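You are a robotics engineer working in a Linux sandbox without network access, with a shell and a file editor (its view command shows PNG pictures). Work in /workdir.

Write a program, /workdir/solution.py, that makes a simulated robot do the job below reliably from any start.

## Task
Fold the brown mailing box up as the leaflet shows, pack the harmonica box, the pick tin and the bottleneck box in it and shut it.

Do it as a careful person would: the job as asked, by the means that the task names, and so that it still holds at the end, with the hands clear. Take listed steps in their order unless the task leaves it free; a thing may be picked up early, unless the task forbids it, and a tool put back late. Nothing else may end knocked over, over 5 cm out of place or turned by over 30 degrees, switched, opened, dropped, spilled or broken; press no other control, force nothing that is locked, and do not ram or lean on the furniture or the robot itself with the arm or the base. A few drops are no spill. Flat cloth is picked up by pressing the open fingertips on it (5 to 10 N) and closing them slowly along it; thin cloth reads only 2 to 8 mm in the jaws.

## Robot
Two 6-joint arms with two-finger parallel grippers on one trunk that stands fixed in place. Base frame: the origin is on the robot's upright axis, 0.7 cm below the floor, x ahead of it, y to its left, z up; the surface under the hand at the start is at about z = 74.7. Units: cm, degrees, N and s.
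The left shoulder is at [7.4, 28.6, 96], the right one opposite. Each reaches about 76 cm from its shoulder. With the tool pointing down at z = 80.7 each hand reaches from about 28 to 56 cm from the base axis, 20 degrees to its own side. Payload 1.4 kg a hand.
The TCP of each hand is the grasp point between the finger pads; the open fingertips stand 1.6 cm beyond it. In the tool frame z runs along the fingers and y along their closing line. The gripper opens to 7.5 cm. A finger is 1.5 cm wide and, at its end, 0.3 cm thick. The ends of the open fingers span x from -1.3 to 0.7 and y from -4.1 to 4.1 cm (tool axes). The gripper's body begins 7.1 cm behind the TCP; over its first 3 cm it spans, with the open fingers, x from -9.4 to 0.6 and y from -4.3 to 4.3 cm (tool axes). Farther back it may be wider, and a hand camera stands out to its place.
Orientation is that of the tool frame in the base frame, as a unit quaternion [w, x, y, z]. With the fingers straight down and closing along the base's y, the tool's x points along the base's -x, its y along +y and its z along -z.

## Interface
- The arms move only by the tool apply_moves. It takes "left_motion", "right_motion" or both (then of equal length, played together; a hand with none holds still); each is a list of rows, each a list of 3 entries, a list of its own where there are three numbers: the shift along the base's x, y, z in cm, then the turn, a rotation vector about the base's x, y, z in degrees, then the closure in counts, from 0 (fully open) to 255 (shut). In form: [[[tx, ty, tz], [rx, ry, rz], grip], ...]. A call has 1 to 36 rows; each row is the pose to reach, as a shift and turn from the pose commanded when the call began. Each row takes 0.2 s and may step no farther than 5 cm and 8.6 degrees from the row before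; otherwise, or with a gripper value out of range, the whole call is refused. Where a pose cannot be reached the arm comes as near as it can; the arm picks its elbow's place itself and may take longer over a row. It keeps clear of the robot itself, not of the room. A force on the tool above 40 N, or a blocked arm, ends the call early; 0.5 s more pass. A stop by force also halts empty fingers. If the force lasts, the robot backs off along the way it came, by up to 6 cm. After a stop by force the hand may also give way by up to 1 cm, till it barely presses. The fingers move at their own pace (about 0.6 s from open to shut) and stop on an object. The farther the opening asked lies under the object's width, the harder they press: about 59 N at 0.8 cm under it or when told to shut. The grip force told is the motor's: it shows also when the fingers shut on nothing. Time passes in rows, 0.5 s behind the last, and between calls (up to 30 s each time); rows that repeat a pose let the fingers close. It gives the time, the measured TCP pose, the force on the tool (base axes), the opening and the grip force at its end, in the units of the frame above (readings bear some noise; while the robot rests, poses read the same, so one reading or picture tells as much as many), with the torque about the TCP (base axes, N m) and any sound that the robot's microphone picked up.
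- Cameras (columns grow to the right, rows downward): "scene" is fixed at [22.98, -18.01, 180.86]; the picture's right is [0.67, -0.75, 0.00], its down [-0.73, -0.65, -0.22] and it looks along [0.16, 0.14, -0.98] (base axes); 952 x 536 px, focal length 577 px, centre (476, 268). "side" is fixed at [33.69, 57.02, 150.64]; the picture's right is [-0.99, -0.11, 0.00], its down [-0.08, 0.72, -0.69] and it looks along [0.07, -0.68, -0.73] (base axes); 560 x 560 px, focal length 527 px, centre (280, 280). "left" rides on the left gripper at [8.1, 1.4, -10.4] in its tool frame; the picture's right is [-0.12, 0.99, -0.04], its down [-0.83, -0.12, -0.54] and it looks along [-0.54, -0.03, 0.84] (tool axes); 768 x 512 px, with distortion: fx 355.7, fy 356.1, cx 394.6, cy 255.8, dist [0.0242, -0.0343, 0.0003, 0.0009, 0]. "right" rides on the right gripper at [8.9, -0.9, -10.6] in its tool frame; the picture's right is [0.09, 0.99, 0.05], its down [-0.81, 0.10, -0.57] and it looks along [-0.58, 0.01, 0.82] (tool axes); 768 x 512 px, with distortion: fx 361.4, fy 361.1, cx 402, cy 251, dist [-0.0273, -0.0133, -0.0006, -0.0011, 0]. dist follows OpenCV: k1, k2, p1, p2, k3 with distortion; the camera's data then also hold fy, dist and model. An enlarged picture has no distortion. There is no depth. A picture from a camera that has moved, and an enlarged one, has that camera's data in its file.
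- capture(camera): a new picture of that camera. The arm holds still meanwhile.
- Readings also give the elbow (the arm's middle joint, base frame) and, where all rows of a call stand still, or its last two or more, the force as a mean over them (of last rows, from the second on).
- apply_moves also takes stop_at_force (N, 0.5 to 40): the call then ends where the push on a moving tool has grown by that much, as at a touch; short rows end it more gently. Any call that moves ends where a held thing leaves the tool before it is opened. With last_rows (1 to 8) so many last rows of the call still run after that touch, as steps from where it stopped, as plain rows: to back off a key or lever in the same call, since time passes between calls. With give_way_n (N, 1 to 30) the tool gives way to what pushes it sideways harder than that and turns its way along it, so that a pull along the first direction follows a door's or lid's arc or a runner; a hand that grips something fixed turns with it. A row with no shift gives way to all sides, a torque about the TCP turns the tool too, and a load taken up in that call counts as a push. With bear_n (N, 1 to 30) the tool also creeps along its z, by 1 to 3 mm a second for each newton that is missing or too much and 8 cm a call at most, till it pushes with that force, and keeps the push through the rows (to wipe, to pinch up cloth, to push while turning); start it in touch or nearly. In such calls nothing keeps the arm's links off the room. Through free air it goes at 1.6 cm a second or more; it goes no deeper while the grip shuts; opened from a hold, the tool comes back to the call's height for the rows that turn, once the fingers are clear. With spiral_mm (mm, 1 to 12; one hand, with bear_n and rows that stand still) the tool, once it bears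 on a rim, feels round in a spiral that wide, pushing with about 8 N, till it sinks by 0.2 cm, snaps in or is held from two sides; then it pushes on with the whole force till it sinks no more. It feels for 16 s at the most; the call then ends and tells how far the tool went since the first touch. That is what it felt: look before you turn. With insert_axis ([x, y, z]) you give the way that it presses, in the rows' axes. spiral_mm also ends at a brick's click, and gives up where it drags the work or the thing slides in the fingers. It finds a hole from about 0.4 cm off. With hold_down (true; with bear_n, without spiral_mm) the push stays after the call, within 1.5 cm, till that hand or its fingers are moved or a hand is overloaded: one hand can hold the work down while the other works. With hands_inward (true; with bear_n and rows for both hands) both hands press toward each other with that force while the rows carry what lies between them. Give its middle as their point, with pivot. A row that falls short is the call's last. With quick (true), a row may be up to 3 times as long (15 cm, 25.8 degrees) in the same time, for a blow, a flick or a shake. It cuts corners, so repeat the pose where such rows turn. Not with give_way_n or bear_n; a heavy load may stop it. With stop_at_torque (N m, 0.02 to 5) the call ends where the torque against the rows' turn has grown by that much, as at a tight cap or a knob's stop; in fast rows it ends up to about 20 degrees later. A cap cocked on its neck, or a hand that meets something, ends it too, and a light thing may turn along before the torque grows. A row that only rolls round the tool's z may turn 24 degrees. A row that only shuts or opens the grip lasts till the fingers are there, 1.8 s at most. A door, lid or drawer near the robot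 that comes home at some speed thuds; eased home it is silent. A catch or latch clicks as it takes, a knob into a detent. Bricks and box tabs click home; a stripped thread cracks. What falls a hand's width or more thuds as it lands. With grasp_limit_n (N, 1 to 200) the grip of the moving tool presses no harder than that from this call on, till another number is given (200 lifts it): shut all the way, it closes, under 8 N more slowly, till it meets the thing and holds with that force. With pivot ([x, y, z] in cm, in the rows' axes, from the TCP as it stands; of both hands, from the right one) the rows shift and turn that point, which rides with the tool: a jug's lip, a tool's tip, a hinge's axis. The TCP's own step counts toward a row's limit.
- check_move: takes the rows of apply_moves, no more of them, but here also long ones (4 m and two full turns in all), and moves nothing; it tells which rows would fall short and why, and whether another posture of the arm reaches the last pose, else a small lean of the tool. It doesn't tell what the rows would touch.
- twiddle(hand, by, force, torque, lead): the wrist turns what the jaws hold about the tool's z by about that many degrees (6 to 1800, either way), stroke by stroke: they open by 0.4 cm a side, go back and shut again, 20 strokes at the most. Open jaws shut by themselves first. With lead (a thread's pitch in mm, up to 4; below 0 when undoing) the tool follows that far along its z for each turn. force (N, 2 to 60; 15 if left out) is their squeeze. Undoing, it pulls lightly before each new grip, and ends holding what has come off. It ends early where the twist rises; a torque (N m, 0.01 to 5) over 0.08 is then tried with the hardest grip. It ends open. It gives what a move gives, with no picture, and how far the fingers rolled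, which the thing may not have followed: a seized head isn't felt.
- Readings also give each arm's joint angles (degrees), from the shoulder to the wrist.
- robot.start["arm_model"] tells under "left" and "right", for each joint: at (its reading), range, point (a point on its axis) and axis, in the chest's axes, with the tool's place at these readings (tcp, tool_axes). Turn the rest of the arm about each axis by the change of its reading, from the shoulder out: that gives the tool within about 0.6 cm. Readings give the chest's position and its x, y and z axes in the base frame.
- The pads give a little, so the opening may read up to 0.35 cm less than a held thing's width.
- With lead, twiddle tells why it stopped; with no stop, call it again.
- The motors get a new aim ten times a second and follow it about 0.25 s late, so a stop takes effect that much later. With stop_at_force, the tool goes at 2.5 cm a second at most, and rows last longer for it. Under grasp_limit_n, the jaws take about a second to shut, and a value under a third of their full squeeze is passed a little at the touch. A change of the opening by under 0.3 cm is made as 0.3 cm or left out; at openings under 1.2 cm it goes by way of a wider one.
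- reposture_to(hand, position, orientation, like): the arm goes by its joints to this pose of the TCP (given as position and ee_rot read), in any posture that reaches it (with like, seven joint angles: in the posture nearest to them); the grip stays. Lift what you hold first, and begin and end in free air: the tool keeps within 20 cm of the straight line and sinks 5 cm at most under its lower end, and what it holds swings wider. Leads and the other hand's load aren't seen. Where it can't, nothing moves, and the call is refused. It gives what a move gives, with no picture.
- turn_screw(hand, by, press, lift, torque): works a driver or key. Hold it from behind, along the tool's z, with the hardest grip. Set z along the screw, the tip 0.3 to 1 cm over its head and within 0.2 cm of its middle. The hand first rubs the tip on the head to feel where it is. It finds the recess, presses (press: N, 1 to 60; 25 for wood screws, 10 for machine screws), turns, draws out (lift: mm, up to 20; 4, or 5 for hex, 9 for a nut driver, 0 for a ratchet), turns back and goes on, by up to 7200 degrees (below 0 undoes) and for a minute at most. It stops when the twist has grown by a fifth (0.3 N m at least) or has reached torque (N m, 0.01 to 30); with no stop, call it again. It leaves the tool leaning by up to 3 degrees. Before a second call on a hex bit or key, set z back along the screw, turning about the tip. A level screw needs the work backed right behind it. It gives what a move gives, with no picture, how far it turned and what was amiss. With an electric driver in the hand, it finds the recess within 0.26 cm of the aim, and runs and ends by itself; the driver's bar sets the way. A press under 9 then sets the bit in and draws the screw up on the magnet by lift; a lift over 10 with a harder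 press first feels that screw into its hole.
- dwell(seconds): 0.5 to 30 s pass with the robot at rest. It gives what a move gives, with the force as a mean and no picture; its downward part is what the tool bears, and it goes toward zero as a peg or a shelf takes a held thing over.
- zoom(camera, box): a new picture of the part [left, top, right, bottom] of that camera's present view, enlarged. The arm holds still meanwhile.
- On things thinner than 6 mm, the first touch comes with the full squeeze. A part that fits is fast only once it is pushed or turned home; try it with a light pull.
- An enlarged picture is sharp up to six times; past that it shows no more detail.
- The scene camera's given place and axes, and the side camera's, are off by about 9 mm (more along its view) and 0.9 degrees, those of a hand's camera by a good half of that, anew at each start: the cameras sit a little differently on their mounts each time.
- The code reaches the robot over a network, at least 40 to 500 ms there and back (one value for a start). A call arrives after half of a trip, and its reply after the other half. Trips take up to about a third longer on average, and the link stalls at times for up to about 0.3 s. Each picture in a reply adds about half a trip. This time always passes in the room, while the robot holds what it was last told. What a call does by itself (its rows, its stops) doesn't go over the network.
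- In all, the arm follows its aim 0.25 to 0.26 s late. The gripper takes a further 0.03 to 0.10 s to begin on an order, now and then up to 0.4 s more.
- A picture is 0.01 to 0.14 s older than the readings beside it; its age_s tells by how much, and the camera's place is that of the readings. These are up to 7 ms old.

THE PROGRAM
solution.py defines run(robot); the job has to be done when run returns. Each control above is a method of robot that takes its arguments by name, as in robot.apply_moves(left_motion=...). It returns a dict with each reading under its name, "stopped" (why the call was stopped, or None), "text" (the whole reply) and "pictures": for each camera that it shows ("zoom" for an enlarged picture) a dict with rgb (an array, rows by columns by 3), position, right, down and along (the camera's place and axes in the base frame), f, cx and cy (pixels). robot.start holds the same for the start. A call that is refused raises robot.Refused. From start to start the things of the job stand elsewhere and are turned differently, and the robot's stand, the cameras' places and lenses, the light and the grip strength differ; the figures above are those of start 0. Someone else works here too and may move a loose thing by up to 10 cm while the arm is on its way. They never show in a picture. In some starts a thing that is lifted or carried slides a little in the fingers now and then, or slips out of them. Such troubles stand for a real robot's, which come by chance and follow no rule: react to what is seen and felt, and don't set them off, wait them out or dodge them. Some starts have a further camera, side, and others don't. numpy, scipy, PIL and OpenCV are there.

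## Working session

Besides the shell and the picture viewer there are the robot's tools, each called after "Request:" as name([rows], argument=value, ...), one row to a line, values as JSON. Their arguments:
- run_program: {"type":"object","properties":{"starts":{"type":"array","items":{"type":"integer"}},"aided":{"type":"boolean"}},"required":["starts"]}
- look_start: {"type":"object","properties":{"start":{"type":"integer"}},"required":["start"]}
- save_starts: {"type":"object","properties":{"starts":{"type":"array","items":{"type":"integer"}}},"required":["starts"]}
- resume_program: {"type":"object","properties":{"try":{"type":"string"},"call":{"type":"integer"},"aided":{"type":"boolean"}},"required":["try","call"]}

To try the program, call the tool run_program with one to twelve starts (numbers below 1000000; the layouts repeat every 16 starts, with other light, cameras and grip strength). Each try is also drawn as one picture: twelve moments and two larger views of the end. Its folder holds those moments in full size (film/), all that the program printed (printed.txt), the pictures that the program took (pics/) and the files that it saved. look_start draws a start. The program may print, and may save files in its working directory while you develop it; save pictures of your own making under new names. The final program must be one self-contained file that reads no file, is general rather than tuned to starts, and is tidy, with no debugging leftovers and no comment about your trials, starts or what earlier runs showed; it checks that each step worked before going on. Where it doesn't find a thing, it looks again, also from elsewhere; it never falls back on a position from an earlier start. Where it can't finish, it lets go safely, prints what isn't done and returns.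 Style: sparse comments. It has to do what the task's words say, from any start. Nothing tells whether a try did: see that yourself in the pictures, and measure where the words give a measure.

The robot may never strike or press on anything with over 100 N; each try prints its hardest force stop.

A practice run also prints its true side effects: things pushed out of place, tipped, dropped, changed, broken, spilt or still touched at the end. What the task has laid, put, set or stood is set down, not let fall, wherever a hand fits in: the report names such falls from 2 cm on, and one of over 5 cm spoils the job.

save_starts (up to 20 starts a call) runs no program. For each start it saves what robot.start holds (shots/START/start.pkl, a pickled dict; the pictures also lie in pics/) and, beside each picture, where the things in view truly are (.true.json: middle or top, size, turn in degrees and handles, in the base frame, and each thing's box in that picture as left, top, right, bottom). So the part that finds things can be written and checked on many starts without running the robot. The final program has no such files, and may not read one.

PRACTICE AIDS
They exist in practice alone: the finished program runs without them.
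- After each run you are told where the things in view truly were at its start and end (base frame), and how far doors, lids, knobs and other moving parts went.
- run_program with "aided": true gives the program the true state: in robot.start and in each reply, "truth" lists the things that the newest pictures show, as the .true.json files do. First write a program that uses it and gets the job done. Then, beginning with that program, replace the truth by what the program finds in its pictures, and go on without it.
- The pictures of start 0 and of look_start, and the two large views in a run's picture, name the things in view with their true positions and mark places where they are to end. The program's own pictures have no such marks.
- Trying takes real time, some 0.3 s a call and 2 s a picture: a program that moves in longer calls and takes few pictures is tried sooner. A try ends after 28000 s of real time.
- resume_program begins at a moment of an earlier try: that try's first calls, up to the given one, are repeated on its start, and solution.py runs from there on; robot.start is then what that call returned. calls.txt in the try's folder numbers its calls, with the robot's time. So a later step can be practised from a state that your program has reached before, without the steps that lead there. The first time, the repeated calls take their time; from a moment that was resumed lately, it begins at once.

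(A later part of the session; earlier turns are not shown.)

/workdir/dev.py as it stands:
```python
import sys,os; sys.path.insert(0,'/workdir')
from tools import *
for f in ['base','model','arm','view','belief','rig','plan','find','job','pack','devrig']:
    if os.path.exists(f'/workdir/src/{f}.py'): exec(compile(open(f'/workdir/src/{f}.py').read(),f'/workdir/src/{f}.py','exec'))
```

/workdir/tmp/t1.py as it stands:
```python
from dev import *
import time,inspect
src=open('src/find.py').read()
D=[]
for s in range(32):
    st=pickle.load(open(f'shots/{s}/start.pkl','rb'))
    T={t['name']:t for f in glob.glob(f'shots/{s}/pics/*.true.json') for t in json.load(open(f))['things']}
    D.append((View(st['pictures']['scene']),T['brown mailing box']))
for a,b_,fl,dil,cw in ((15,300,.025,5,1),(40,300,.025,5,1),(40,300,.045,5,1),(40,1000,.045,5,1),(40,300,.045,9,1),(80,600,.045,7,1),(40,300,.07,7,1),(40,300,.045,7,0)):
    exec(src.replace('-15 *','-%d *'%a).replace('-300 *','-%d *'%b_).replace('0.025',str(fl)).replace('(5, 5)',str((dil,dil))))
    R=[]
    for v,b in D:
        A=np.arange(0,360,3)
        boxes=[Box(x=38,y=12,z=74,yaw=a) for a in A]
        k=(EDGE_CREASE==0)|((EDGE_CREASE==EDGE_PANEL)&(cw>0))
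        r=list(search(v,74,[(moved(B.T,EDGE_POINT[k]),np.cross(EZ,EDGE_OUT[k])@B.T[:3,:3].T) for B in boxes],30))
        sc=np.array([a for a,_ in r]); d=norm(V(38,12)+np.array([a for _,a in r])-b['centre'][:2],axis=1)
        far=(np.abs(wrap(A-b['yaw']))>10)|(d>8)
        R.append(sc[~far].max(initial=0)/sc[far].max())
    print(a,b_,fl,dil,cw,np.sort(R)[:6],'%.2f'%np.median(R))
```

```bash
cd /workdir && cat src/arm.py && cat src/devrig.py && cat mk.py && cat lg ll ed.py
```

```text
# ---------------------------------------------------------------- the arms
# A hand's place is always that of the middle between its fingertips.

TIP = V(-0.25, 0, 1.6)
WRIST = V(-4.4, 0, -16.67) - TIP
UPPER_ARM, FOREARM, WRIST_LINK, ELBOW_KINK = 26.4, 25.23, 7.4, 13.76
FULL_OPENING = 7.5
JOINT_STIFFNESS = V(80, 80, 80, 10, 10, 10)
NO_PUSH = np.zeros(6)


def force(f, lever=(0, 0, 0)):
    return np.r_[f, np.cross(lever, f)]


def nudged(T, shift):
    return pose(T[:3, 3] + shift[3:], from_rotvec(shift[:3]) @ T[:3, :3])


def between(T, goal):
    return np.r_[rotvec((goal @ inv(T))[:3, :3]), (goal - T)[:3, 3]]


def hand_pose(side, q):
    q = np.moveaxis(q, -1, 0)[..., None]
    out, n = EX * cosd(q[0]) + EY * sind(q[0]), EY * cosd(q[0]) - EX * sind(q[0])
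    upper, fore, d = (out * sind(a) + EZ * cosd(a) for a in (q[1], q[1] + q[2] - ELBOW_KINK, q[1] + q[2] + q[3]))
    z, x0 = d * cosd(q[4]) - n * sind(q[4]), np.cross(n, d)
    x = x0 * cosd(q[5]) + np.cross(z, x0) * sind(q[5])
    R = np.stack([x, np.cross(z, x), z], -1)
    return pose(V(6, 30 * side, 96) + 2 * out + UPPER_ARM * upper + FOREARM * fore + WRIST_LINK * d - R @ WRIST, R)


class Posture:
    """The joints of an arm whose hand has the pose `T`, which may be a stack of poses."""

    def __init__(self, side, T):
        root, (tip, R) = V(6, 30 * side, 96), split(T)
        wrist, z = tip + R @ WRIST, R[..., 2]
        out = unit((wrist - root) * [1, 1, 0])
        n = np.cross(EZ, out)
        d = unit(z - n * dot(z, n)[..., None])
        shoulder, knuckle = root + 2 * out, wrist - WRIST_LINK * d
        r, h = dot(knuckle - shoulder, out), (knuckle - shoulder)[..., 2]
        self.stretch = np.hypot(r, h)
        c = np.clip((self.stretch ** 2 - UPPER_ARM ** 2 - FOREARM ** 2) / (2 * UPPER_ARM * FOREARM), -1, 1)
        q2 = atand(r, h) - atand(FOREARM * np.sqrt(1 - c * c), UPPER_ARM + FOREARM * c)
        q3 = np.degrees(np.arccos(c)) + ELBOW_KINK
        q4 = wrap(atand(dot(d, out), d[..., 2]) - q2 - q3)
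        q5 = -np.degrees(np.arcsin(dot(z, n)))
        x0 = np.cross(n, d)
        q6 = atand(dot(np.cross(x0, R[..., 0]), z), dot(x0, R[..., 0]))
        self.q = np.stack([atand(out[..., 1], out[..., 0]), q2, q3, q4, q5, q6], -1)
        elbow = shoulder + UPPER_ARM * (out * sind(q2)[..., None] + EZ * cosd(q2)[..., None])
        self.side, self.T, self.tip, self.R, self.down = side, T, tip, R, d
        self.points, self.axes = [root, shoulder, elbow, knuckle, wrist, wrist], [EZ, n, n, n, x0, z]

    def margin(self, zeros=0):
        """Degrees left to the nearest end of a joint."""
        q = np.abs(self.q - zeros)
        return np.min([(50.6 - self.stretch) * 5, 170 - q[..., 2], 87 - q[..., 3], 84 - q[..., 4], 117 - q[..., 5]], 0)

    def links(self):
        """The arm above the hand as (end, end, radius)."""
        _, shoulder, elbow, knuckle, wrist, _ = self.points
        return [(shoulder, elbow, 4.5), (elbow, knuckle, 4.0), (knuckle, wrist, 3.8), (wrist, wrist - 7 * self.axes[4], 3.4)]

    def joint_effects(self):
        return np.array([np.r_[a, np.radians(np.cross(a, self.tip - p))] for a, p in zip(self.axes, self.points)]).T

    def torques(self, push):
        """The joints' torques for a push, given as force (N) and moment (N cm) about the fingertips."""
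        return np.stack([dot(a, np.cross(self.tip - p, push[:3]) + push[3:]) for a, p in zip(self.axes, self.points)], -1) / 100

    def pushing(self, push):
        """The pose to ask for so that the soft joints give that push at this one."""
        return hand_pose(self.side, self.q + np.degrees(self.torques(push) / JOINT_STIFFNESS))

    def error_terms(self, push=NO_PUSH):
        """How the hand's true place depends on the joints' zeros, their sag, their play and the arm's seat."""
        _, shoulder, elbow, knuckle, wrist, _ = self.points
        masses = [(1.3, (shoulder + elbow) / 2), (0.9, (elbow + knuckle) / 2),
                  (0.45, knuckle + 5 * self.down - 5 * self.axes[4]), (0.35, wrist + 3 * self.axes[5]),
                  (0.7, self.tip + self.R @ V(-3.95, 0, -9.1))]
        load = V(0, *[0.098 * sum(m * (c - self.points[j]) for m, c in masses[j - 1:]) @ np.cross(self.axes[j], EZ)
                      for j in range(1, 6)]) - self.torques(push)
        J = self.joint_effects()
        return np.hstack([J, (J * load)[:, 1:5], (J * np.tanh(load / V(1, 1, 1, 0.1, 0.05, 1)))[:, 3:5], np.eye(6)])


ARM_ERROR = np.r_[np.zeros(6), 0.03, 0.04, 0.25, 0.25, 0.22, 0.05, np.zeros(6)]
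ARM_DOUBT = np.r_[0.6, 0.8, 0.6, 2.0, 1.8, 1.8, 0.03, 0.04, 0.1, 0.1, 0.08, 0.05, [0.15] * 3, [0.15] * 3]
JOINT_SCATTER = V(0.14, 0.04, 0.07, 0.12, 0.12, 0.25)


def block(xs, ys, zs):
    return list(itertools.product(xs, ys, zs))


def hand_pieces(opening, camera):
    """The hand as convex pieces, in tool axes from the fingertips: four of the fingers, then body and camera."""
    pieces = []
    for s in (1, -1):
        def ys(thickness):
            return s * opening / 2, s * (opening / 2 + thickness)
        middle = block((-5.0, 0.75), ys(1.5), [-4.9])
        pieces += [block((-0.55, 0.55), ys(0.25), [0]) + middle,
                   middle + block([-9.15], ys(2.2), [-6.3]) + block((-9.15, 0.85), ys(2.5), [-8.2])]
    wide = max(4.3, opening / 2 + 2.5)
    pieces += [block((-9.15, 0.85), (-wide, wide), (-8.0, -10.8)), block((-9.0, -1.2), (-3, 3), (-10.8, -16)),
               np.array(block((-1.5, 1.5), (-1.3, 1.3), (-1.6, 1.4))) + camera + V(0.5, 0, -0.6),
               np.array(block((-9.5, 0), (-0.7, 0.7), (-1.2, 0))) + camera]
    return [np.array(p, float) for p in pieces]


def hand_balls(opening, camera):
    """The hand as balls (x, y, z, radius), which are the more generous the farther they are from the fingertips."""
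    balls = []
    for depth in (0.25, 0.9, 1.6, 2.4, 3.3, 4.4, 5.7, 7.2):
        r = np.interp(depth, [0, 4.9, 8.2], [0.13, 0.75, 1.25])
        xs = np.linspace(np.interp(depth, [0, 4.9, 6.3], [-0.55, -5.0, -9.15]) + r, 0.65 - r, 3 + (depth > 5))
        balls += [(*c, r) for c in block(xs, (-opening / 2 - r, opening / 2 + r), [-depth])]
    wide = max(4.3, opening / 2 + 2.5) - 1.5
    balls += [(*c, 1.6) for c in block((-7.7, -4.2, -0.7), np.linspace(-wide, wide, 4), [-9.4])]
    balls += [(-5, 0, -13, 3.7), (*(camera + V(0.5, 0, -0.7)), 1.9)] + [(*(camera - V(x, 0, 0.6)), 0.9) for x in (2.5, 5)]
    balls = np.array(balls)
    balls[:, 3] += 0.06 * norm(balls[:, :3] * [1, 0, 1], axis=1)
    return balls


class Arm:
    holding = None

    def __init__(self, name, start):
        self.name, self.side = name, 1 if name == 'left' else -1
        self.error = ARM_ERROR
        self.read(start)
        self.wanted = self.sent = self.reading
        self.wanted_opening, self.push, self.astray = self.opening, NO_PUSH, False
        self.camera = (inv(self.reading) @ V(*start['pictures'][name]['position'], 1))[:3]

    def read(self, reply):
        w, x, y, z = reply[self.name + '_ee_rot']
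        self.reading = pose(reply[self.name + '_position'], Rotation.from_quat([x, y, z, w]).as_matrix()) @ pose(TIP)
        self.force = V(*reply.get(self.name + '_mean force', reply[self.name + '_contact_force']))
        self.opening = reply[self.name + '_grip_width']

    def shift(self, T, push):
        return Posture(self.side, T).error_terms(push) @ self.error

    def truly(self, T):
        return nudged(T, self.shift(T, self.push))

    def as_read(self, T, push):
        return nudged(T, -self.shift(nudged(T, -self.shift(T, push)), push))

    @property
    def pose(self):
        return self.truly(self.reading)

    @property
    def tip(self):
        return self.pose[:3, 3]

    @property
    def aim(self):
        return self.truly(self.wanted)

    def bulk(self, posture):
        """The whole arm as a few large balls: their middles and radii."""
        hand = np.array([(0, 0, -1, 1.5), (-2, 0, -5, 3.5), (-4, 0, -10, 5), (*self.camera, 2)])
        links = [(a + (b - a) * u, r) for (a, b, r), n in zip(posture.links(), (3, 5, 1, 2)) for u in np.linspace(1, 0, n, False)]
        middles = np.concatenate([moved(posture.T, hand[:, :3]), np.stack([c for c, _ in links], -2)], -2)
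        return middles, np.r_[hand[:, 3], [r for _, r in links]]

    def ease(self, T):
        """How well poses keep from the joints' ends, the robot's shelf and its shoulders: 1 is ample, 0 is not at all."""
        posture = Posture(self.side, T)
        hand = moved(T, np.array([(-1.9, 0, -2.7), (-3.8, 0, -7.2), self.camera]))
        P = np.concatenate([hand, np.stack(posture.points[3:5], -2)], -2)
        shelf = norm(np.maximum(np.abs(P - V(0, 0, 81.7)) - V(14, 41, 0.8), 0), axis=-1)
        seats = norm(np.maximum(np.abs(np.abs(P) - V(6, 30, 91.4)) - V(0, 0, 6.4), 0), axis=-1) - 3.5
        body = (np.minimum(shelf, seats) - V(8.4, 10.5, 5.8, 9, 7)).min(-1)
        return np.minimum((posture.margin(self.error[:6]) - 2) / 10, body / 3)


import pickle, time, base64, zlib
np.set_printoptions(suppress=True, precision=2, linewidth=220)
TR={'left side':'side-','right side':'side+','left front ear':'front ear-','right front ear':'front ear+','left back ear':'back ear-','right back ear':'back ear+','front wall':'front','wall top':'top','inner wall':'inner','back wall':'back','lid':'lid','left lid wing':'wing-','right lid wing':'wing+','lid flap':'flap'}
AB={'side-':'S-','side+':'S+','front ear-':'FE-','front ear+':'FE+','back ear-':'BE-','back ear+':'BE+','front':'F','top':'T','inner':'I','back':'B','lid':'L','wing-':'W-','wing+':'W+','flap':'FL'}
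def truebox(T):
    b=T['base']; B=Box(x=b['centre'][0],y=b['centre'][1],z=(b['centre'][2]+sum(b['foot_top_z']))/3-0.15,yaw=b['yaw'])
    for k,v in TR.items():
        if k in T: B[v]=T[k]['now']
    if b['tilt']>6 and B['back']>6:
        t=B['tip']=b['tilt']; B['x'],B['y'],_=B.at(0,-9.15*(1-cosd(t)),0); B['z']-=9.15*sind(t)
    return B
def draw(view,box,col=(0,255,0),im=None,r=20):
    if im is None: im=view.rgb[:,:,::-1].copy()
    k,P,*_=box.edges(view.p); UV=view.project(P)
    for kk,uv,ok in zip(k,UV,view.shows(UV)):
        if ok: cv2.circle(im,(int(uv[0]*16),int(uv[1]*16)),r,col if not EDGE_CREASE[kk] else (255,128,0),-1,cv2.LINE_AA,4)
    return im
SAVED=STAGE=UNTIL=None; NOSIDE=False; VERBOSE=()
STAGES=['survey','fold_sides','fold_ears','fold_front','fold_back','fold_wings','pack_all','shut_lid']
import io,traceback
Plain=Job
LAST=[0,0]; _weigh=Belief.weigh
def weigh(b,views,guesses):
    LAST[:]=_weigh(b,views,guesses),guesses; return LAST[0]
Belief.weigh=weigh
class Job(Plain):
    verbose=False
    def __init__(self, robot):
        self.truth={}; self.n=0; self.shots=[]; self.t=0; self.tag=''; self.fresh=set(); self.chosen=''
        self.robot=robot
        if not SAVED: super().__init__(robot)
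        else:
            class U(pickle.Unpickler):
                def persistent_load(s,k): return self if k=='self' else globals()[k]
            self.__dict__.update(U(io.BytesIO(zlib.decompress(base64.b64decode(SAVED)))).load())
            for a in self.arms: a.error=self.belief.x[self.belief.part[a.name+' arm']]
        if NOSIDE is True or NOSIDE==2 and not SAVED and round(self.fixed['scene'].p0[0]*100)%2: self.fixed.pop('side',None)
        self.log('cameras',*self.fixed)
        self.note(robot.start)
    def mark(self,name):
        self.call('dwell',seconds=0.5)
        for v in self.fixed.values(): v.rgb=v.tones=v.free=None
        class P(pickle.Pickler):
            def persistent_id(s,o): return 'self' if o is self else o.__name__ if isinstance(o,type) and globals().get(o.__name__) is o and o.__module__==__name__ else None
        f=io.BytesIO(); P(f).dump({k:v for k,v in self.__dict__.items() if k not in('robot','shots','views','reply')})
        open('mark_%s.txt'%name,'w').write(base64.b64encode(zlib.compress(f.getvalue())).decode())
        self.log('MARK',name,self.n,'t=%.0f'%self.t)
    def log(self,*a):
        with open('log.txt','a') as f: print(*a,file=f)
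    def note(self,r):
        self.t=r.get('t',self.t); self.reply=r
        for t in r.get('truth') or []:
            k=t['name'].replace('brown mailing box','').strip() or 'base'; self.truth[k]=t; self.fresh.add(TR.get(k,k))
    def call(self,control,**kw):
        self.n+=1
        if control=='apply_moves': self.fresh=set()
        r=super().call(control,**kw); self.note(r)
        if control not in('zoom','capture','check_move'):
            extra=[l for l in r['text'].split('\n') if not re.match(r'(None|stops so|t:|left_|right_|chest|left joints|right joints)',l)]
            if extra: self.log('   !! [%d]'%self.n,self.tag,re.sub(r'\(the readings.*|out of reach, app.*?can:','',' / '.join(extra)))
        return r
    def play(self,arm,rows,options,*a):
        ok=super().play(arm,rows,options,*a); r=self.reply
        with open('moves.pkl','ab') as f: pickle.dump(dict(n=self.n,ok=ok,side=arm.side,sent=arm.sent,rows=rows,read=arm.reading,F=r[arm.name+'_contact_force'],Fm=arm.force,M=r[arm.name+'_moment'],tag=self.tag,w=arm.opening),f)
        with open('long.txt','a') as f: print(self.state(),file=f)
        if self.tag.split(' ')[0] in VERBOSE and not self.__dict__.get('travelling'): self.snap()
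        return ok
    def travel(self,*a,**k):
        self.travelling=True
        try: super().travel(*a,**k)
        finally: self.travelling=False
    def view(self,camera,*a):
        v=super().view(camera,*a); v.n,v.cam=self.n,camera; self.__dict__.setdefault('views',[]).append(v); del self.views[:-6]
        return v
    def keep(self,view,im=None):
        cv2.imwrite('v%04d.jpg'%view.n,view.rgb[:,:,::-1] if im is None else im,[1,85])
        self.shots.append(dict(n=view.n,cam=view.cam,tag=self.tag))
        pickle.dump(self.shots,open('shots.pkl','wb'))
    def packview(self,v):
        return dict(view={a:b for a,b in v.__dict__.items() if a not in('rgb','tones','free')},rgb=cv2.imencode('.jpg',v.rgb,[1,97,cv2.IMWRITE_JPEG_SAMPLING_FACTOR,0x111111])[1],free=cv2.imencode('.png',v.free)[1])
    def look(self,cameras,*a,**k):
        before=(self.belief.x.copy(),self.belief.C.copy())
        ok=super().look(cameras,*a,**k); vs=self.views[-len(cameras):]; s,guesses=LAST
        for v in vs: self.keep(v,draw(v,self.box))
        pickle.dump(dict(views=[self.packview(v) for v in vs],before=before,truth=self.truth,fresh=self.fresh,a=[guesses],tag=self.tag,s=s),open('f%04d.pkl'%self.n,'wb'))
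        if s<0.55 and len(cameras)>1 or s<0.55 and 'scene' in cameras: self.log('   [%d] %s %s %.2f'%(self.n,self.tag,'+'.join(c[:2] for c in cameras),s))
        return ok
    def spot(self,item,near,cameras):
        ok=super().spot(item,near,cameras); vs=self.views[-len(cameras):]; t=self.truth.get(item.name)
        for v in vs:
            im=v.rgb[:,:,::-1].copy()
            if ok: cv2.polylines(im,[cv2.convexHull(np.int32(v.project(moved(item.T,item.corners))))],True,(0,255,0),1)
            self.keep(v,im)
        pickle.dump(dict(views=[self.packview(v) for v in vs],near=near,item=item.name,truth=self.truth,x=self.belief.x),open('i%04d.pkl'%self.n,'wb'))
        self.log('   [%d] spot %s %s'%(self.n,item.name[:4],'+'.join(c[:2] for c in cameras)),'LOST' if not ok else item.place.round(1),*([] if not(ok and t) else ['err',(item.place-V(*t['centre'][:2],t['foot_top_z'][0])).round(1),'' if item.round else '%+.0f'%wrap(atand(item.T[1,0],item.T[0,0])-t['yaw'],180),'TILT%d'%t['tilt'] if t['tilt']>3 else '']))
        return ok
    def snap(self,size=44,at=(0,3,3)):
        self.keep(self.view('side' if 'side' in self.fixed else 'scene',min((a.tip for a in self.arms if not a.holding and not (a.push==HOLD).all()),key=lambda p:norm(p-self.box.at(0,5,0))),30))
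    def review(self,*a,**k):
        r=super().review(*a,**k); self.log(self.state(True)); return r
    def set_hands(self,o):
        if o.score<0.5: self.log('   set %s %.2f'%(self.tag,o.score),o.arm and o.arm.name)
        return super().set_hands(o)
    def recover(self):
        self.log('   MISHAP',self.tag,sys.exc_info()[1]); super().recover(); self.log(self.state(True))
    def state(self,review=False):
        b=self.box; f=lambda v,d:'['+' '.join('%.*f'%(d,x) for x in v)+']'
        T=truebox(self.truth) if 'base' in self.truth else b; key='was%d'%review
        was=self.__dict__.get(key,Box()); self.__dict__[key]=dict(T)
        d=[wrap(b[k]-T[k]) for k in STATE[:4]]; s=''
        if max(abs(wrap(T[k]-was[k])) for k in STATE)>1: s+='box %.1f %.1f %.0f '%(T['x'],T['y'],T['yaw'])+('tilt%d '%self.truth['base']['tilt'] if 'base' in self.truth and self.truth['base']['tilt'] else '')
        if (np.abs(d)>[.5,.5,.35,2]).any(): s+='ERR(%+.1f %+.1f %+.1f %+.0f) '%tuple(d)
        wrong=lambda k: review and k in self.fresh and abs(b[k]-T[k])>5 and k not in('top','inner')
        s+=' '.join('%s=%.0f%s'%(AB[k],T[k],'(%.0f)'%b[k] if wrong(k) else '') for k in AB if abs(T[k]-was[k])>1.5 or wrong(k))
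        if not review: s+=''.join(' | %s%s F%s w%.1f'%(a.name[0].upper(),f((inv(b.T)@a.pose)[:3,3],1),f(a.force@b.T[:3,:3],0),a.opening) for a in self.arms if a.tip[2]<b['z']+20 and not (a.push==HOLD).all())
        return '[%d] %s: %s'%(self.n,self.tag,s)
import sys
def tagged(name):
    def f(self,*a,**k):
        if name in STAGES and not (STAGES.index(STAGE) if STAGE else -1)<STAGES.index(name)<=(STAGES.index(UNTIL) if UNTIL else 9): return
        old=self.tag; self.tag=' '.join([name]+[AB.get(v,v) if isinstance(v,str) else v.name[:4] if isinstance(v,Item) else '%.0f,%.0f,%.0f'%(v['x'],v['y'],v['yaw']) for v in a[:1] if isinstance(v,(str,Item,Box))])
        try: r=getattr(Plain,name)(self,*a,**k)
        except Exception as e:
            if name in STAGES: self.log('TROUBLE',self.tag,repr(e),*([] if isinstance(e,Trouble) else traceback.format_exc().split('\n')[-7:-2]))
            raise
        if name in STAGES: self.mark(name)
        self.tag=old; return r
    setattr(Job,name,f)
for _n in STAGES+'break_crease stand_up overbend carry fold_ear lift_front roll_front lift_back raise_back lay_lid shut pack draw press_front press_lid'.split(): tagged(_n)
def why(g,st,box=None):
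    box=box or g.box
    for arm in [a for a in g.arms if not a.holding and st.only in (None,a)]:
        P=box.T@st.poses; E=arm.ease(P)
        R=np.array([room(hand_at(arm,st.poses[:,i],s.opening),box.but(s.angles),s.floor,st.held) for i,s in enumerate(st.stages[:1]+st.stages)]).T+0.5
        C=np.array([g.clear_of_things(hand_at(arm,P[:,i],s.opening),st.held) for i,s in enumerate(st.stages[:1]+st.stages)]).T/1.5
        i=np.argmax(np.min([E,R,C],0).min(1))
        g.log('  why',arm.name,'x%.0f t%.0f'%(st.grips[i][0,3],atand(st.grips[i][0,2],st.grips[i][2,2])),'ease',E[i].round(1),'room',R[i].round(1),'things',C[i].round(1),'q',Posture(arm.side,P[i,np.argmin(E[i])]).q.round())
import sys,glob,os,re,py_compile
args=sys.argv[1:]; mark=None
if '-m' in args:
    i=args.index('-m'); mark=args[i+1]; del args[i:i+2]
final='final' in args
s=''.join(open(f'/workdir/src/{p}.py').read() for p in ['base','model','arm','view','belief','rig','plan','find','job','pack']+['devrig']*(not final))
if mark:
    run,name=mark.split(':'); d=sorted(glob.glob(f'/workdir/runs/{run}*'))[0]
    s+='SAVED=%r\nSTAGE=%r\n'%(open(f'{d}/mark_{name}.txt').read(),name)
    print(d,re.search(r'MARK %s (\d+)'%name,open(d+'/log.txt').read()).group(0))
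for a in args*(not final): s+=open(a).read() if os.path.exists(a) else a+'\n'
open('/workdir/solution.py','w').write(s); py_compile.compile('/workdir/solution.py',doraise=True)
#!/bin/bash
cd /workdir; if [ -n "$1" ]; then d=$(ls -d runs/$1 runs/$1* 2>/dev/null | head -1); else d=$(ls -dt runs/* | head -1); fi; echo $d; sed -n "/${3:-.}/,\$p" $d/log.txt | sed -E 's/ [FB]E[+-]=(-[0-9]+\(-?[0-9]\)|(89|90)\((7[6-9]|8[0-9])\))//g; s/ERR\((([+-]0\.[0-9]|[+-]1\.[0-3]) ){2}[+-]0\.[0-6] [+-][0-2]\) ?//; s/break_crease/bc/; s/fold_ear //' | grep -v '^MARK' | cut -c1-${2:-150}
#!/bin/bash
cd /workdir; d=$(ls -d runs/$1 runs/$1* 2>/dev/null | head -1); awk -F'[][]' -v a=$2 -v b=$3 '$2>=a && $2<=b' $d/long.txt | sed -E 's/\] [a-z_]+( [^:]*)?: /] /; s/ERR\([^)]*\) //' | cut -c1-${4:-140}
import re
def sub(f,a,b):
    f='/workdir/'+(f if '.' in f else 'src/'+f+'.py'); s=open(f).read(); assert s.count(a)==1,(f,a,s.count(a)); open(f,'w').write(s.replace(a,b))
def method(f,text,after=None):
    """replace (or add) the def that text begins with"""
    f='/workdir/'+(f if '.' in f else 'src/'+f+'.py'); s=open(f).read(); text=text.strip('\n')+'\n'
    ind,name=re.match(r'( *)((?:def|class) \w+)\b',text).groups()
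    def span(name):
        m=re.search(r'^%s%s\b'%(ind,name),s,re.M)
        if not m: return None
        e=re.compile(r'\n+(?= {0,%d}\S)|\n*\Z'%len(ind)).search(s,m.end())
        return m.start(),e.start()+1
    sp=span(name)
    if sp: s=s[:sp[0]]+text+s[sp[1]:]
    else:
        k=span('(?:def|class) '+after)[1] if after else len(s)
        s=s[:k]+('\n' if ind else '\n\n')+text+s[k:]
    open(f,'w').write(s)
def drop(f,name,ind='    '):
    f='/workdir/'+(f if '.' in f else 'src/'+f+'.py'); s=open(f).read()
    m=re.search(r'\n+%s(def|class) %s\b'%(ind,name),s); e=re.compile(r'\n+(?= {0,%d}\S)|\n*\Z'%len(ind)).search(s,m.end())
    open(f,'w').write(s[:m.start()]+s[e.start():])
```

```bash
cd /workdir && for s in 11 15 8; do echo == $s; grep MARK runs/084_start$s/log.txt | tail -2; a=$(grep 'MARK pack_all' runs/084_start$s/log.txt | awk '{print $3}'); ./ll 084_start$s $a $((a+32)) 170; done; ls runs/084_start11 | head -30
```

```text
== 11
MARK pack_all 582 t=1122
MARK shut_lid 618 t=1192
[583]  | L[3.2 -2.3 8.2] F[0 0 0] w4.4 | R[0.0 31.1 11.3] F[-5 2 -0] w0.0
[585]  | L[-1.6 -8.6 7.8] F[-4 1 1] w2.5 | R[0.0 31.2 11.3] F[1 -1 1] w0.0
[591]  | L[-1.5 -8.7 7.8] F[-1 0 0] w2.5 | R[-0.0 31.1 11.1] F[3 -2 -0] w0.0
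[592]  | L[-1.4 -8.9 3.1] F[0 0 2] w0.9 | R[-0.0 31.0 11.2] F[1 -0 0] w0.0
[593] B=90 L=22 | L[-1.4 -8.9 3.0] F[-0 -1 1] w0.9 | R[0.1 7.7 13.1] F[-1 1 2] w5.5
[594]  | L[-1.6 -8.4 4.9] F[0 1 2] w2.4 | R[0.1 7.7 13.1] F[1 1 1] w5.5
[595] BE+=90 L=50 | L[-1.6 -8.4 4.9] F[0 1 1] w2.4 | R[-0.5 6.8 7.3] F[4 2 2] w7.4
[596]  | L[-1.5 -14.9 6.4] F[-3 -1 -3] w0.0 | R[-0.4 6.7 7.3] F[1 1 3] w7.4
[597] L=56 | L[-1.4 -15.1 6.4] F[0 0 -1] w0.0 | R[-0.3 6.3 6.6] F[0 2 4] w7.4
[598] L=58 | L[-1.4 -15.1 6.4] F[0 1 -1] w0.0 | R[-0.3 6.3 6.3] F[-1 -0 3] w7.4
[599] L=62 | L[-1.4 -15.1 6.4] F[0 0 -0] w0.0 | R[-0.2 6.3 5.8] F[1 1 5] w7.4
[600]  | L[-1.5 -9.4 13.3] F[-1 -1 -1] w0.0 | R[-0.2 6.3 5.7] F[-1 -0 2] w7.4
[601]  | L[-1.4 -9.4 13.3] F[-1 0 -0] w0.0 | R[-0.2 6.3 5.7] F[-2 1 2] w7.4
[602]  | L[-1.5 -9.2 13.4] F[0 -1 -2] w0.0 | R[-0.2 6.3 5.7] F[0 1 2] w7.4
[603] L=66 FL=60 | L[-1.6 -9.7 9.9] F[-0 -0 1] w0.0 | R[-0.2 6.3 5.7] F[-1 1 2] w7.3
[604] B=88 FL=100 | L[-1.6 -7.2 9.0] F[0 -3 3] w0.0 | R[-0.3 6.4 5.6] F[-1 2 3] w7.4
[605] B=86 L=70 FL=102 | L[-1.6 -7.3 7.6] F[0 -1 1] w0.0 | R[-0.3 6.5 5.5] F[0 1 2] w7.4
[606]  | L[-1.6 -7.4 7.6] F[1 -2 0] w0.0 | R[-0.3 6.5 5.5] F[1 2 8] w7.4
[607] L=76 | L[-1.6 -7.4 6.0] F[1 -1 1] w0.0 | R[-0.3 6.6 4.9] F[1 1 5] w7.4
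[608] B=88 L=94 FL=85 | L[-1.5 -7.2 6.1] F[1 -1 0] w0.0 | R[-0.1 7.2 2.9] F[-0 2 11] w7.4
[609]  | L[-1.5 -14.0 9.0] F[-6 -1 -0] w0.0 | R[-0.1 7.2 2.9] F[-1 1 10] w7.4
[610] B=90 L=92 FL=88 | L[-1.5 -14.0 9.0] F[-1 0 -1] w0.0 | R[-0.2 7.0 2.9] F[1 2 16] w7.4
[612] B=88 L=94 FL=85 | L[-1.5 -14.0 9.0] F[-1 0 -0] w0.0 | R[-0.0 7.4 15.2] F[1 1 -1] w7.3
[613]  | L[-1.5 -14.0 9.0] F[-1 0 -0] w0.0 | R[-0.0 7.4 15.2] F[1 -0 -1] w7.3
[614]  | L[-1.5 -14.0 9.0] F[-0 -1 -1] w0.0 | R[0.1 8.9 17.6] F[1 -1 -1] w7.3
== 15
MARK fold_wings 357 t=687
MARK pack_all 429 t=793
[430]  | R[-0.2 30.4 12.4] F[-3 3 1] w0.0
[431]  | L[-1.5 -9.0 8.1] F[1 -1 2] w2.6 | R[-0.1 30.4 12.4] F[-0 0 1] w0.0
[436]  | L[-1.6 -9.0 8.1] F[-0 0 1] w2.6 | R[0.1 30.4 12.1] F[-1 -0 1] w0.0
[437]  | L[-1.2 -8.9 3.1] F[3 -2 2] w0.9 | R[0.2 30.4 12.1] F[-0 -0 0] w0.0
[438] B=90 L=21 | L[-1.2 -8.9 3.1] F[1 -2 1] w0.9 | R[-0.0 7.6 13.1] F[1 1 2] w5.5
[439]  | L[-1.6 -8.6 4.8] F[-2 -0 -0] w2.4 | R[-0.0 7.6 13.1] F[1 1 2] w5.5
[440] L=48 | L[-1.6 -8.6 4.8] F[-1 -0 1] w2.4 | R[-0.5 6.8 7.4] F[0 1 3] w7.4
[441]  | L[-1.4 -14.9 6.5] F[2 1 -1] w0.0 | R[-0.5 6.8 7.4] F[0 0 2] w7.4
[442] L=56 | L[-1.5 -14.9 6.5] F[1 0 -0] w0.0 | R[-0.4 6.3 6.6] F[1 1 2] w7.4
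[443] L=59 | L[-1.5 -14.9 6.5] F[0 0 0] w0.0 | R[-0.4 6.1 6.2] F[-1 0 3] w7.4
[444] L=63 | L[-1.5 -14.9 6.5] F[-0 1 -0] w0.0 | R[-0.0 6.3 5.7] F[-3 0 2] w7.4
[445]  | L[-1.4 -9.4 13.2] F[-0 0 -0] w0.0 | R[-0.1 6.3 5.7] F[-1 -1 2] w7.4
[446]  | L[-1.6 -9.2 13.5] F[2 -1 -0] w0.0 | R[-0.0 6.3 5.7] F[-1 -1 2] w7.4
[447] L=66 FL=59 | L[-1.5 -9.6 10.0] F[-1 1 2] w0.0 | R[-0.0 6.3 5.7] F[-1 -1 1] w7.4
[448] B=85 L=71 FL=97 | L[-1.6 -7.3 9.1] F[-1 -3 0] w0.0 | R[-0.0 6.4 5.5] F[-1 0 2] w7.4
[449] L=73 FL=101 | L[-1.5 -7.4 7.7] F[-1 -1 2] w0.0 | R[-0.0 6.4 5.5] F[-2 -0 1] w7.4
[450] L=80 FL=89 | L[-1.5 -7.4 7.7] F[-1 -1 2] w0.0 | R[-0.0 6.7 4.6] F[0 1 3] w7.4
[451]  | L[-1.5 -7.7 6.4] F[1 -3 2] w0.0 | R[-0.0 6.7 4.6] F[1 2 4] w7.4
[452]  | L[-1.5 -7.7 6.5] F[1 -3 2] w0.0 | R[-0.1 6.7 4.6] F[1 3 16] w7.4
[453]  | L[-1.3 -14.1 8.8] F[6 2 -1] w0.0 | R[-0.1 6.6 4.6] F[2 4 15] w7.4
[454]  | L[-1.4 -14.1 8.9] F[1 1 -1] w0.0 | R[-0.1 6.6 4.6] F[0 4 21] w7.5
[456]  | L[-1.4 -14.1 8.9] F[0 1 -1] w0.0 | R[-0.1 7.2 15.4] F[1 0 -2] w7.4
[457]  | L[-1.4 -14.1 8.9] F[1 1 -0] w0.0 | R[-0.1 7.2 15.3] F[-0 0 -1] w7.4
[458]  | L[-1.4 -14.0 8.9] F[1 1 -1] w0.0 | R[0.1 8.8 17.8] F[2 -1 -3] w7.4
[461]  | L[-0.0 -5.3 10.8] F[-1 0 2] w0.0 | R[0.1 8.8 17.7] F[0 -0 -0] w7.4
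== 8
MARK fold_wings 571 t=1144
MARK pack_all 649 t=1263
[650]  | R[-0.1 30.6 12.1] F[1 1 2] w0.0
[651]  | L[-0.1 -8.7 7.7] F[-3 0 1] w2.6 | R[-0.1 30.6 12.1] F[-0 0 1] w0.0
[654]  | L[-0.1 -8.7 7.7] F[-0 -0 0] w2.6 | R[-0.0 30.6 11.8] F[-0 -0 2] w0.0
[655]  | L[0.4 -8.9 3.1] F[2 -0 2] w0.9 | R[-0.0 30.6 11.8] F[-0 1 0] w0.0
[656] B=90 L=22 | L[0.4 -8.9 3.0] F[1 1 0] w0.9 | R[0.1 7.6 13.0] F[-0 1 1] w5.5
[657] BE+=90 | L[-0.0 -8.5 4.7] F[5 2 1] w2.4 | R[0.1 7.6 13.0] F[-0 2 1] w5.5
[658] L=49 | L[-0.0 -8.5 4.7] F[1 -0 -0] w2.4 | R[-0.3 6.8 7.3] F[-1 0 3] w7.4
[659]  | L[0.2 -15.1 6.4] F[-4 -1 -0] w0.0 | R[-0.3 6.8 7.3] F[-0 1 3] w7.4
[660] L=56 | L[0.2 -15.1 6.4] F[-2 -0 -0] w0.0 | R[-0.3 6.2 6.6] F[3 3 3] w7.4
[661] L=59 | L[0.2 -15.1 6.4] F[-2 -0 0] w0.0 | R[-0.2 6.2 6.3] F[-4 -2 0] w7.4
[662] L=62 | L[0.2 -15.1 6.4] F[-1 -0 -1] w0.0 | R[-0.1 6.3 5.7] F[-1 -0 3] w7.4
[663]  | L[0.1 -9.4 13.1] F[-7 -2 -1] w0.0 | R[-0.1 6.2 5.8] F[-0 1 1] w7.4
[664]  | L[0.1 -9.2 13.3] F[7 1 -1] w0.0 | R[-0.1 6.2 5.8] F[-1 1 2] w7.4
[665]  | L[-0.1 -9.2 13.5] F[1 -0 -1] w0.0 | R[-0.1 6.2 5.8] F[-1 -0 2] w7.4
[666] L=66 FL=61 | L[-0.2 -9.7 9.9] F[-5 -1 1] w0.0 | R[-0.1 6.2 5.8] F[-1 -0 2] w7.4
[667] B=85 L=70 FL=98 | L[-0.1 -7.2 9.1] F[-1 -3 1] w0.0 | R[-0.1 6.5 5.6] F[-0 0 1] w7.4
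[668] FL=102 | L[0.0 -7.3 7.7] F[-1 -0 1] w0.0 | R[-0.1 6.5 5.6] F[-0 0 3] w7.4
[669]  | L[0.0 -7.4 7.5] F[0 -3 2] w0.0 | R[-0.1 6.4 5.4] F[-1 1 5] w7.5
[670] L=76 | L[0.0 -7.4 5.9] F[-2 -2 1] w0.0 | R[-0.2 6.6 4.9] F[0 2 4] w7.4
[671] FL=96 | L[0.0 -7.8 5.7] F[0 -2 -1] w0.0 | R[-0.2 6.5 4.7] F[-1 2 15] w7.5
[672] B=88 L=89 FL=30 | L[0.2 -14.0 8.9] F[7 1 -0] w0.0 | R[-0.0 6.9 3.3] F[-1 -0 9] w7.5
[673] FL=26 | L[0.2 -14.0 8.9] F[1 0 -1] w0.0 | R[-0.0 6.8 3.2] F[0 0 15] w7.5
[675] B=64 L=56 FL=42 | L[0.2 -14.0 8.9] F[1 0 -0] w0.0 | R[0.2 7.5 15.1] F[3 2 -2] w7.4
[676]  | L[0.2 -14.0 8.9] F[1 0 -0] w0.0 | R[0.2 7.5 15.1] F[-0 1 -1] w7.4
[677] B=57 | L[0.2 -14.0 8.9] F[1 1 -1] w0.0 | R[0.1 8.9 17.7] F[-3 -2 -0] w7.4
[681] B=53 L=55 | L[0.1 -14.4 8.9] F[1 0 -0] w0.0 | R[0.1 13.2 14.0] F[-2 -2 -2] w6.2
calls.txt
f0005.pkl
f0009.pkl
f0014.pkl
f0018.pkl
f0020.pkl
f0025.pkl
f0029.pkl
f0031.pkl
f0034.pkl
f0043.pkl
f0052.pkl
f0054.pkl
f0066.pkl
f0068.pkl
f0076.pkl
f0078.pkl
f0089.pkl
f0091.pkl
f0101.pkl
f0104.pkl
f0113.pkl
f0115.pkl
f0128.pkl
f0130.pkl
f0141.pkl
f0144.pkl
f0156.pkl
f0158.pkl
f0170.pkl
```

```bash
cd /workdir && ./lg 084_start9 130 'MARK fold_wings' | head -50; a=$(grep 'MARK fold_wings' runs/084_start9/log.txt | awk '{print $3}'); echo $a
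```

```text
runs/084_start9
   [441] spot harm sc [67.4 12.9 75.8] err [-0.3 -0.7  0. ] -1 
   [442] spot pick sc [67.6  6.9 75.8] err [-0.3 -0.6  0. ]  
   [443] spot bott sc [64.8 -1.2 75.8] err [-0.4 -0.6  0. ] +1 
   [446] spot bott le+sc [64.6 -1.1 75.8] err [-0.6 -0.5  0. ] +1 
   [453] spot bott sc+le [62.7  1.3 75.8] err [-0.5 -0.3  0. ] -2 
   [456] spot bott le+sc [62.4  1.9 75.8] err [-0.8  0.3  0. ] -2 
[465] pack bott: 
[473] pack bott: 
   [475] spot bott sc+le [44.3  9.8 75.3] err [-0.4 -0.3  0.1] +0 
   [478] spot harm le+sc [67.6 13.8 75.9] err [-0.1  0.2  0.1] +1 
   [485] spot harm sc+le [67.5 13.5 75.9] err [-0.2 -0.1  0.1] -1 
   [488] spot harm le+sc [67.6 13.8 75.9] err [-0.1  0.2  0.1] +1 
   [495] spot harm sc+le [67.5 13.6 75.9] err [-0.2  0.   0.1] -1 
   [498] spot harm le+sc [66.4 13.2 75.9] err [-1.3 -0.4  0.1] -1 
   [505] spot harm sc+le [67.5 13.4 75.9] err [-0.2 -0.2  0.1] -1 
   [508] spot harm le+sc [67.5 13.8 75.9] err [-0.2  0.2  0.1] +1 
   [515] spot harm sc+le [67.5 13.5 75.9] err [-0.2 -0.1  0.1] -1 
   [518] spot harm le+sc [67.6 13.8 75.9] err [-0.1  0.2  0.1] +1 
   [525] spot harm sc+le [67.5 13.5 75.9] err [-0.2 -0.1  0.1] -1 
   [528] spot harm le+sc [67.5 13.7 75.9] err [-0.2  0.1  0.1] +1 
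   [535] spot harm sc+le [67.5 13.5 75.9] err [-0.2 -0.1  0.1] -1 
   [538] spot harm le+sc [67.6 13.8 75.9] err [-0.1  0.2  0.1] +1 
   [545] spot harm sc+le [67.4 13.4 75.9] err [-0.3 -0.2  0.1] -1 
   [548] spot harm le+sc [67.6 13.8 75.9] err [-0.1  0.2  0.1] -1 
   [554] spot harm sc+le [67.5 13.5 75.9] err [-0.2 -0.1  0.1] -1 
   [557] spot harm le+sc [67.6 13.8 75.9] err [-0.1  0.2  0.1] -1 
   [564] spot harm sc+le [67.5 13.5 75.9] err [-0.2 -0.1  0.1] -1 
   [567] spot harm le+sc [67.6 13.8 75.9] err [-0.1  0.2  0.1] -1 
   [574] spot harm sc+le [67.6 13.6 75.9] err [-0.1  0.   0.1] -1 
   [577] spot harm le+sc [67.6 13.8 75.9] err [-0.1  0.2  0.1] -1 
   [584] spot harm sc+le [67.5 13.5 75.9] err [-0.2 -0.1  0.1] -1 
   [587] spot harm le+sc [67.6 13.8 75.9] err [-0.1  0.2  0.1] -1 
   [593] spot harm sc+le [67.6 13.5 75.9] err [-0.1 -0.1  0.1] -1 
   [596] spot harm le+sc [67.6 13.8 75.9] err [-0.1  0.2  0.1] -1 
   [603] spot harm sc+le [67.5 13.6 75.9] err [-0.2  0.   0.1] -1 
   [606] spot harm le+sc [67.5 13.8 75.9] err [-0.2  0.2  0.1] +1 
   [613] spot harm sc+le [67.6 13.5 75.9] err [-0.1 -0.1  0.1] -1 
   [616] spot harm le+sc [67.6 13.8 75.9] err [-0.1  0.2  0.1] -1 
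   [623] spot harm sc+le [67.7 13.6 75.9] err [-0.   0.   0.1] -1 
   [626] spot harm le+sc [67.5 13.8 75.9] err [-0.2  0.2  0.1] +1 
   [633] spot harm sc+le [67.5 13.5 75.9] err [-0.2  0.   0.1] -1 
   [636] spot harm le+sc [67.5 13.8 75.9] err [-0.2  0.3  0.1] +1 
   [642] spot harm sc+le [67.3 13.4 75.9] err [-0.4 -0.2  0.1] -3 
   [645] spot harm le+sc [66.6 12.7 75.9] err [-1.1 -0.9  0.1] -1 
[654] pack harm: 
[662] pack harm: 
   [664] spot harm sc+le [41.7  2.2 75.3] err [-0.4 -0.2  0.1] +0 
   [667] spot pick le+sc [71.3  3.3 75.9] err [-0.5 -0.4  0.1]  
   MISHAP draw the pick tin has moved
439
```

```bash
cd /workdir && cat u.py pk.py pp dd t1.py | head -150
```

```text
from dev import *
def unpack(d):
    v=View.__new__(View); v.__dict__.update(d['view']); v.rgb=cv2.imdecode(d['rgb'],1); v.free=cv2.imdecode(d['free'],0)
    log=np.log(cv2.GaussianBlur(v.rgb.astype(np.float32),(0,0),0.7)+12); v.tones=log@np.float32([[1/3,1.4,0.5],[1/3,-1.4,0.5],[1/3,0,-1.0]]); return v
def rundir(r): return sorted(glob.glob(f'/workdir/runs/{r}*'))[0]
def getp(r,name):
    d=pickle.load(open(f'{rundir(r)}/{name}.pkl','rb')); d['views']=[unpack(v) for v in d['views']]; return d
def topview(g,boxes=(),k=5):
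    im=np.full((90*k,130*k,3),255,np.uint8); px=lambda P:np.int32(np.stack([(65-P[...,1])*k,(90-P[...,0])*k],-1))
    G=np.stack(np.meshgrid(90-np.arange(90*k)/k,65-np.arange(130*k)/k,indexing='ij'),-1)
    im[g.table.beside(G)<0]=(200,225,240)
    for p in g.things.values(): im[p.beside(G)<0]=im[p.beside(G)<0]*0.7
    for s in(1,-1): cv2.circle(im,tuple(map(int,px(V(6,30*s)))),52*k,(0,0,0),1); cv2.circle(im,tuple(map(int,px(V(6,30*s)))),3*k,(0,0,0),-1)
    cv2.rectangle(im,tuple(map(int,px(V(14,41)))),tuple(map(int,px(V(-14,-41)))),(0,0,0))
    for i,b in enumerate(boxes):
        col=[(0,0,255),(0,140,0),(255,0,0),(200,0,200),(0,140,255),(120,120,0),(0,0,0)][i%7]
        for n in (NAMES if i==0 else ['floor','lid']): cv2.polylines(im,[px(moved(b.T,np.c_[PANELS[n].outline,0*PANELS[n].outline[:,0]]))],True,col,1)
    return im
"""dry packing only: box at its usual place"""
from u import topview
from dry import *
def setup(k):
    g=Dry(Fake(k)); g.log=lambda *a:None; g.survey(); del g.log
    flip=cosd(g.box['yaw'])<0
    for n,v in {**ROLLED,'back ear+':89,'back ear-':89,'back':33,'flap':55,'wing+':88,'wing-':92}.items(): g.belief.expect(n,v,1)
    for _ in range(2):
        for p in g.places()[:1] if not _ else [g.place_for_packing() or g.box]:
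            for n in PLACE: g.belief.expect(n,p[n],0.1)
    return g
def whyp(g,item):
    ways=item_grips(item)
    mk=lambda T,o,b:Stroke(T@FLIP,[Stage(ABOVE,o),Stage(HERE,o)],ways,[item.name,'board','floor'],b)
    take=mk(g.in_box(item),item.size[1]+1.8,3); print(item.name,item.place); why(g,take)
    for arm in g.arms:
        ts=g.scores(arm,take,g.box); ps=np.array([g.scores(arm,mk(T,item.size[1]+1.2,0),g.box) for a in g.arrangements for T in slot(item,a)]).max(0)
        tl=np.degrees(np.arccos(ways[0][:,2,2])).round()
        print(' ',arm.name,'take',sorted(set(tl[ts>FAIR].astype(int).tolist())),'put',sorted(set(tl[ps>FAIR].astype(int).tolist())))
if __name__=='__main__':
  ims=[]
  for k in sys.argv[1:]:
    if k=='-v': Dry.loud=True; continue
    print('==',k,end=': '); g=setup(int(k)); t=time.time()
    if Dry.loud:
        ims.append(topview(g,[g.box],4))
        for it in g.items: whyp(g,it)
    try: g.pack_all()
    except Trouble as e: pass
    print('cpu=%.0f'%(time.time()-t),flush=True)
  if ims: cv2.imwrite('/workdir/tmp/v.png',np.hstack(ims))
#!/bin/bash
cd /workdir; a=(); b=(); i=0; for k in "$@"; do if ((i++%2)); then b+=($k); else a+=($k); fi; done
./py pk.py "${a[@]}" > tmp/a.txt & ./py pk.py "${b[@]}" > tmp/b.txt; wait; cat tmp/a.txt tmp/b.txt | sort -k2 -n | sed 's/cameras scene side; //'
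#!/bin/bash
cd /workdir; a=(); b=(); i=0; for k in "$@"; do if ((i++%2)); then b+=($k); else a+=($k); fi; done
./py dry.py "${a[@]}" > tmp/a.txt & ./py dry.py "${b[@]}" > tmp/b.txt; wait; cat tmp/a.txt tmp/b.txt | sort -k2 -n | sed 's/cameras scene side; //; s/break_crease/bc/g; s/fold_ear //g; s/fold_wings/end/g'
from u import *
import pickle,sys,glob
run=sys.argv[1]; a,b=int(sys.argv[2]),int(sys.argv[3])
for f in sorted(glob.glob('runs/%s/f0*.pkl'%run)):
    n=int(f[-8:-4])
    if a<=n<=b:
        d=pickle.load(open(f,'rb')); B=Box(zip(KEYS,d['before'][0])); T=truebox(d['truth'])
        print(n,d['tag'],'%.2f'%d['s'],' '.join('%s %.1f/%.1f'%(k,B[k],T[k]) for k in ('x','y','z','yaw','tip','back','lid','flap')))
f=open('runs/%s/moves.pkl'%run,'rb')
while True:
    try: m=pickle.load(f)
    except EOFError: break
    if a<=m['n']<=b:
        print(m['n'],m['ok'],len(m['rows']),[(inv(B.T)@r[0])[:3,3].round(1) for r in m['rows'][:4]+m['rows'][-1:]],(inv(B.T)@m['read'])[:3,3].round(1))
```

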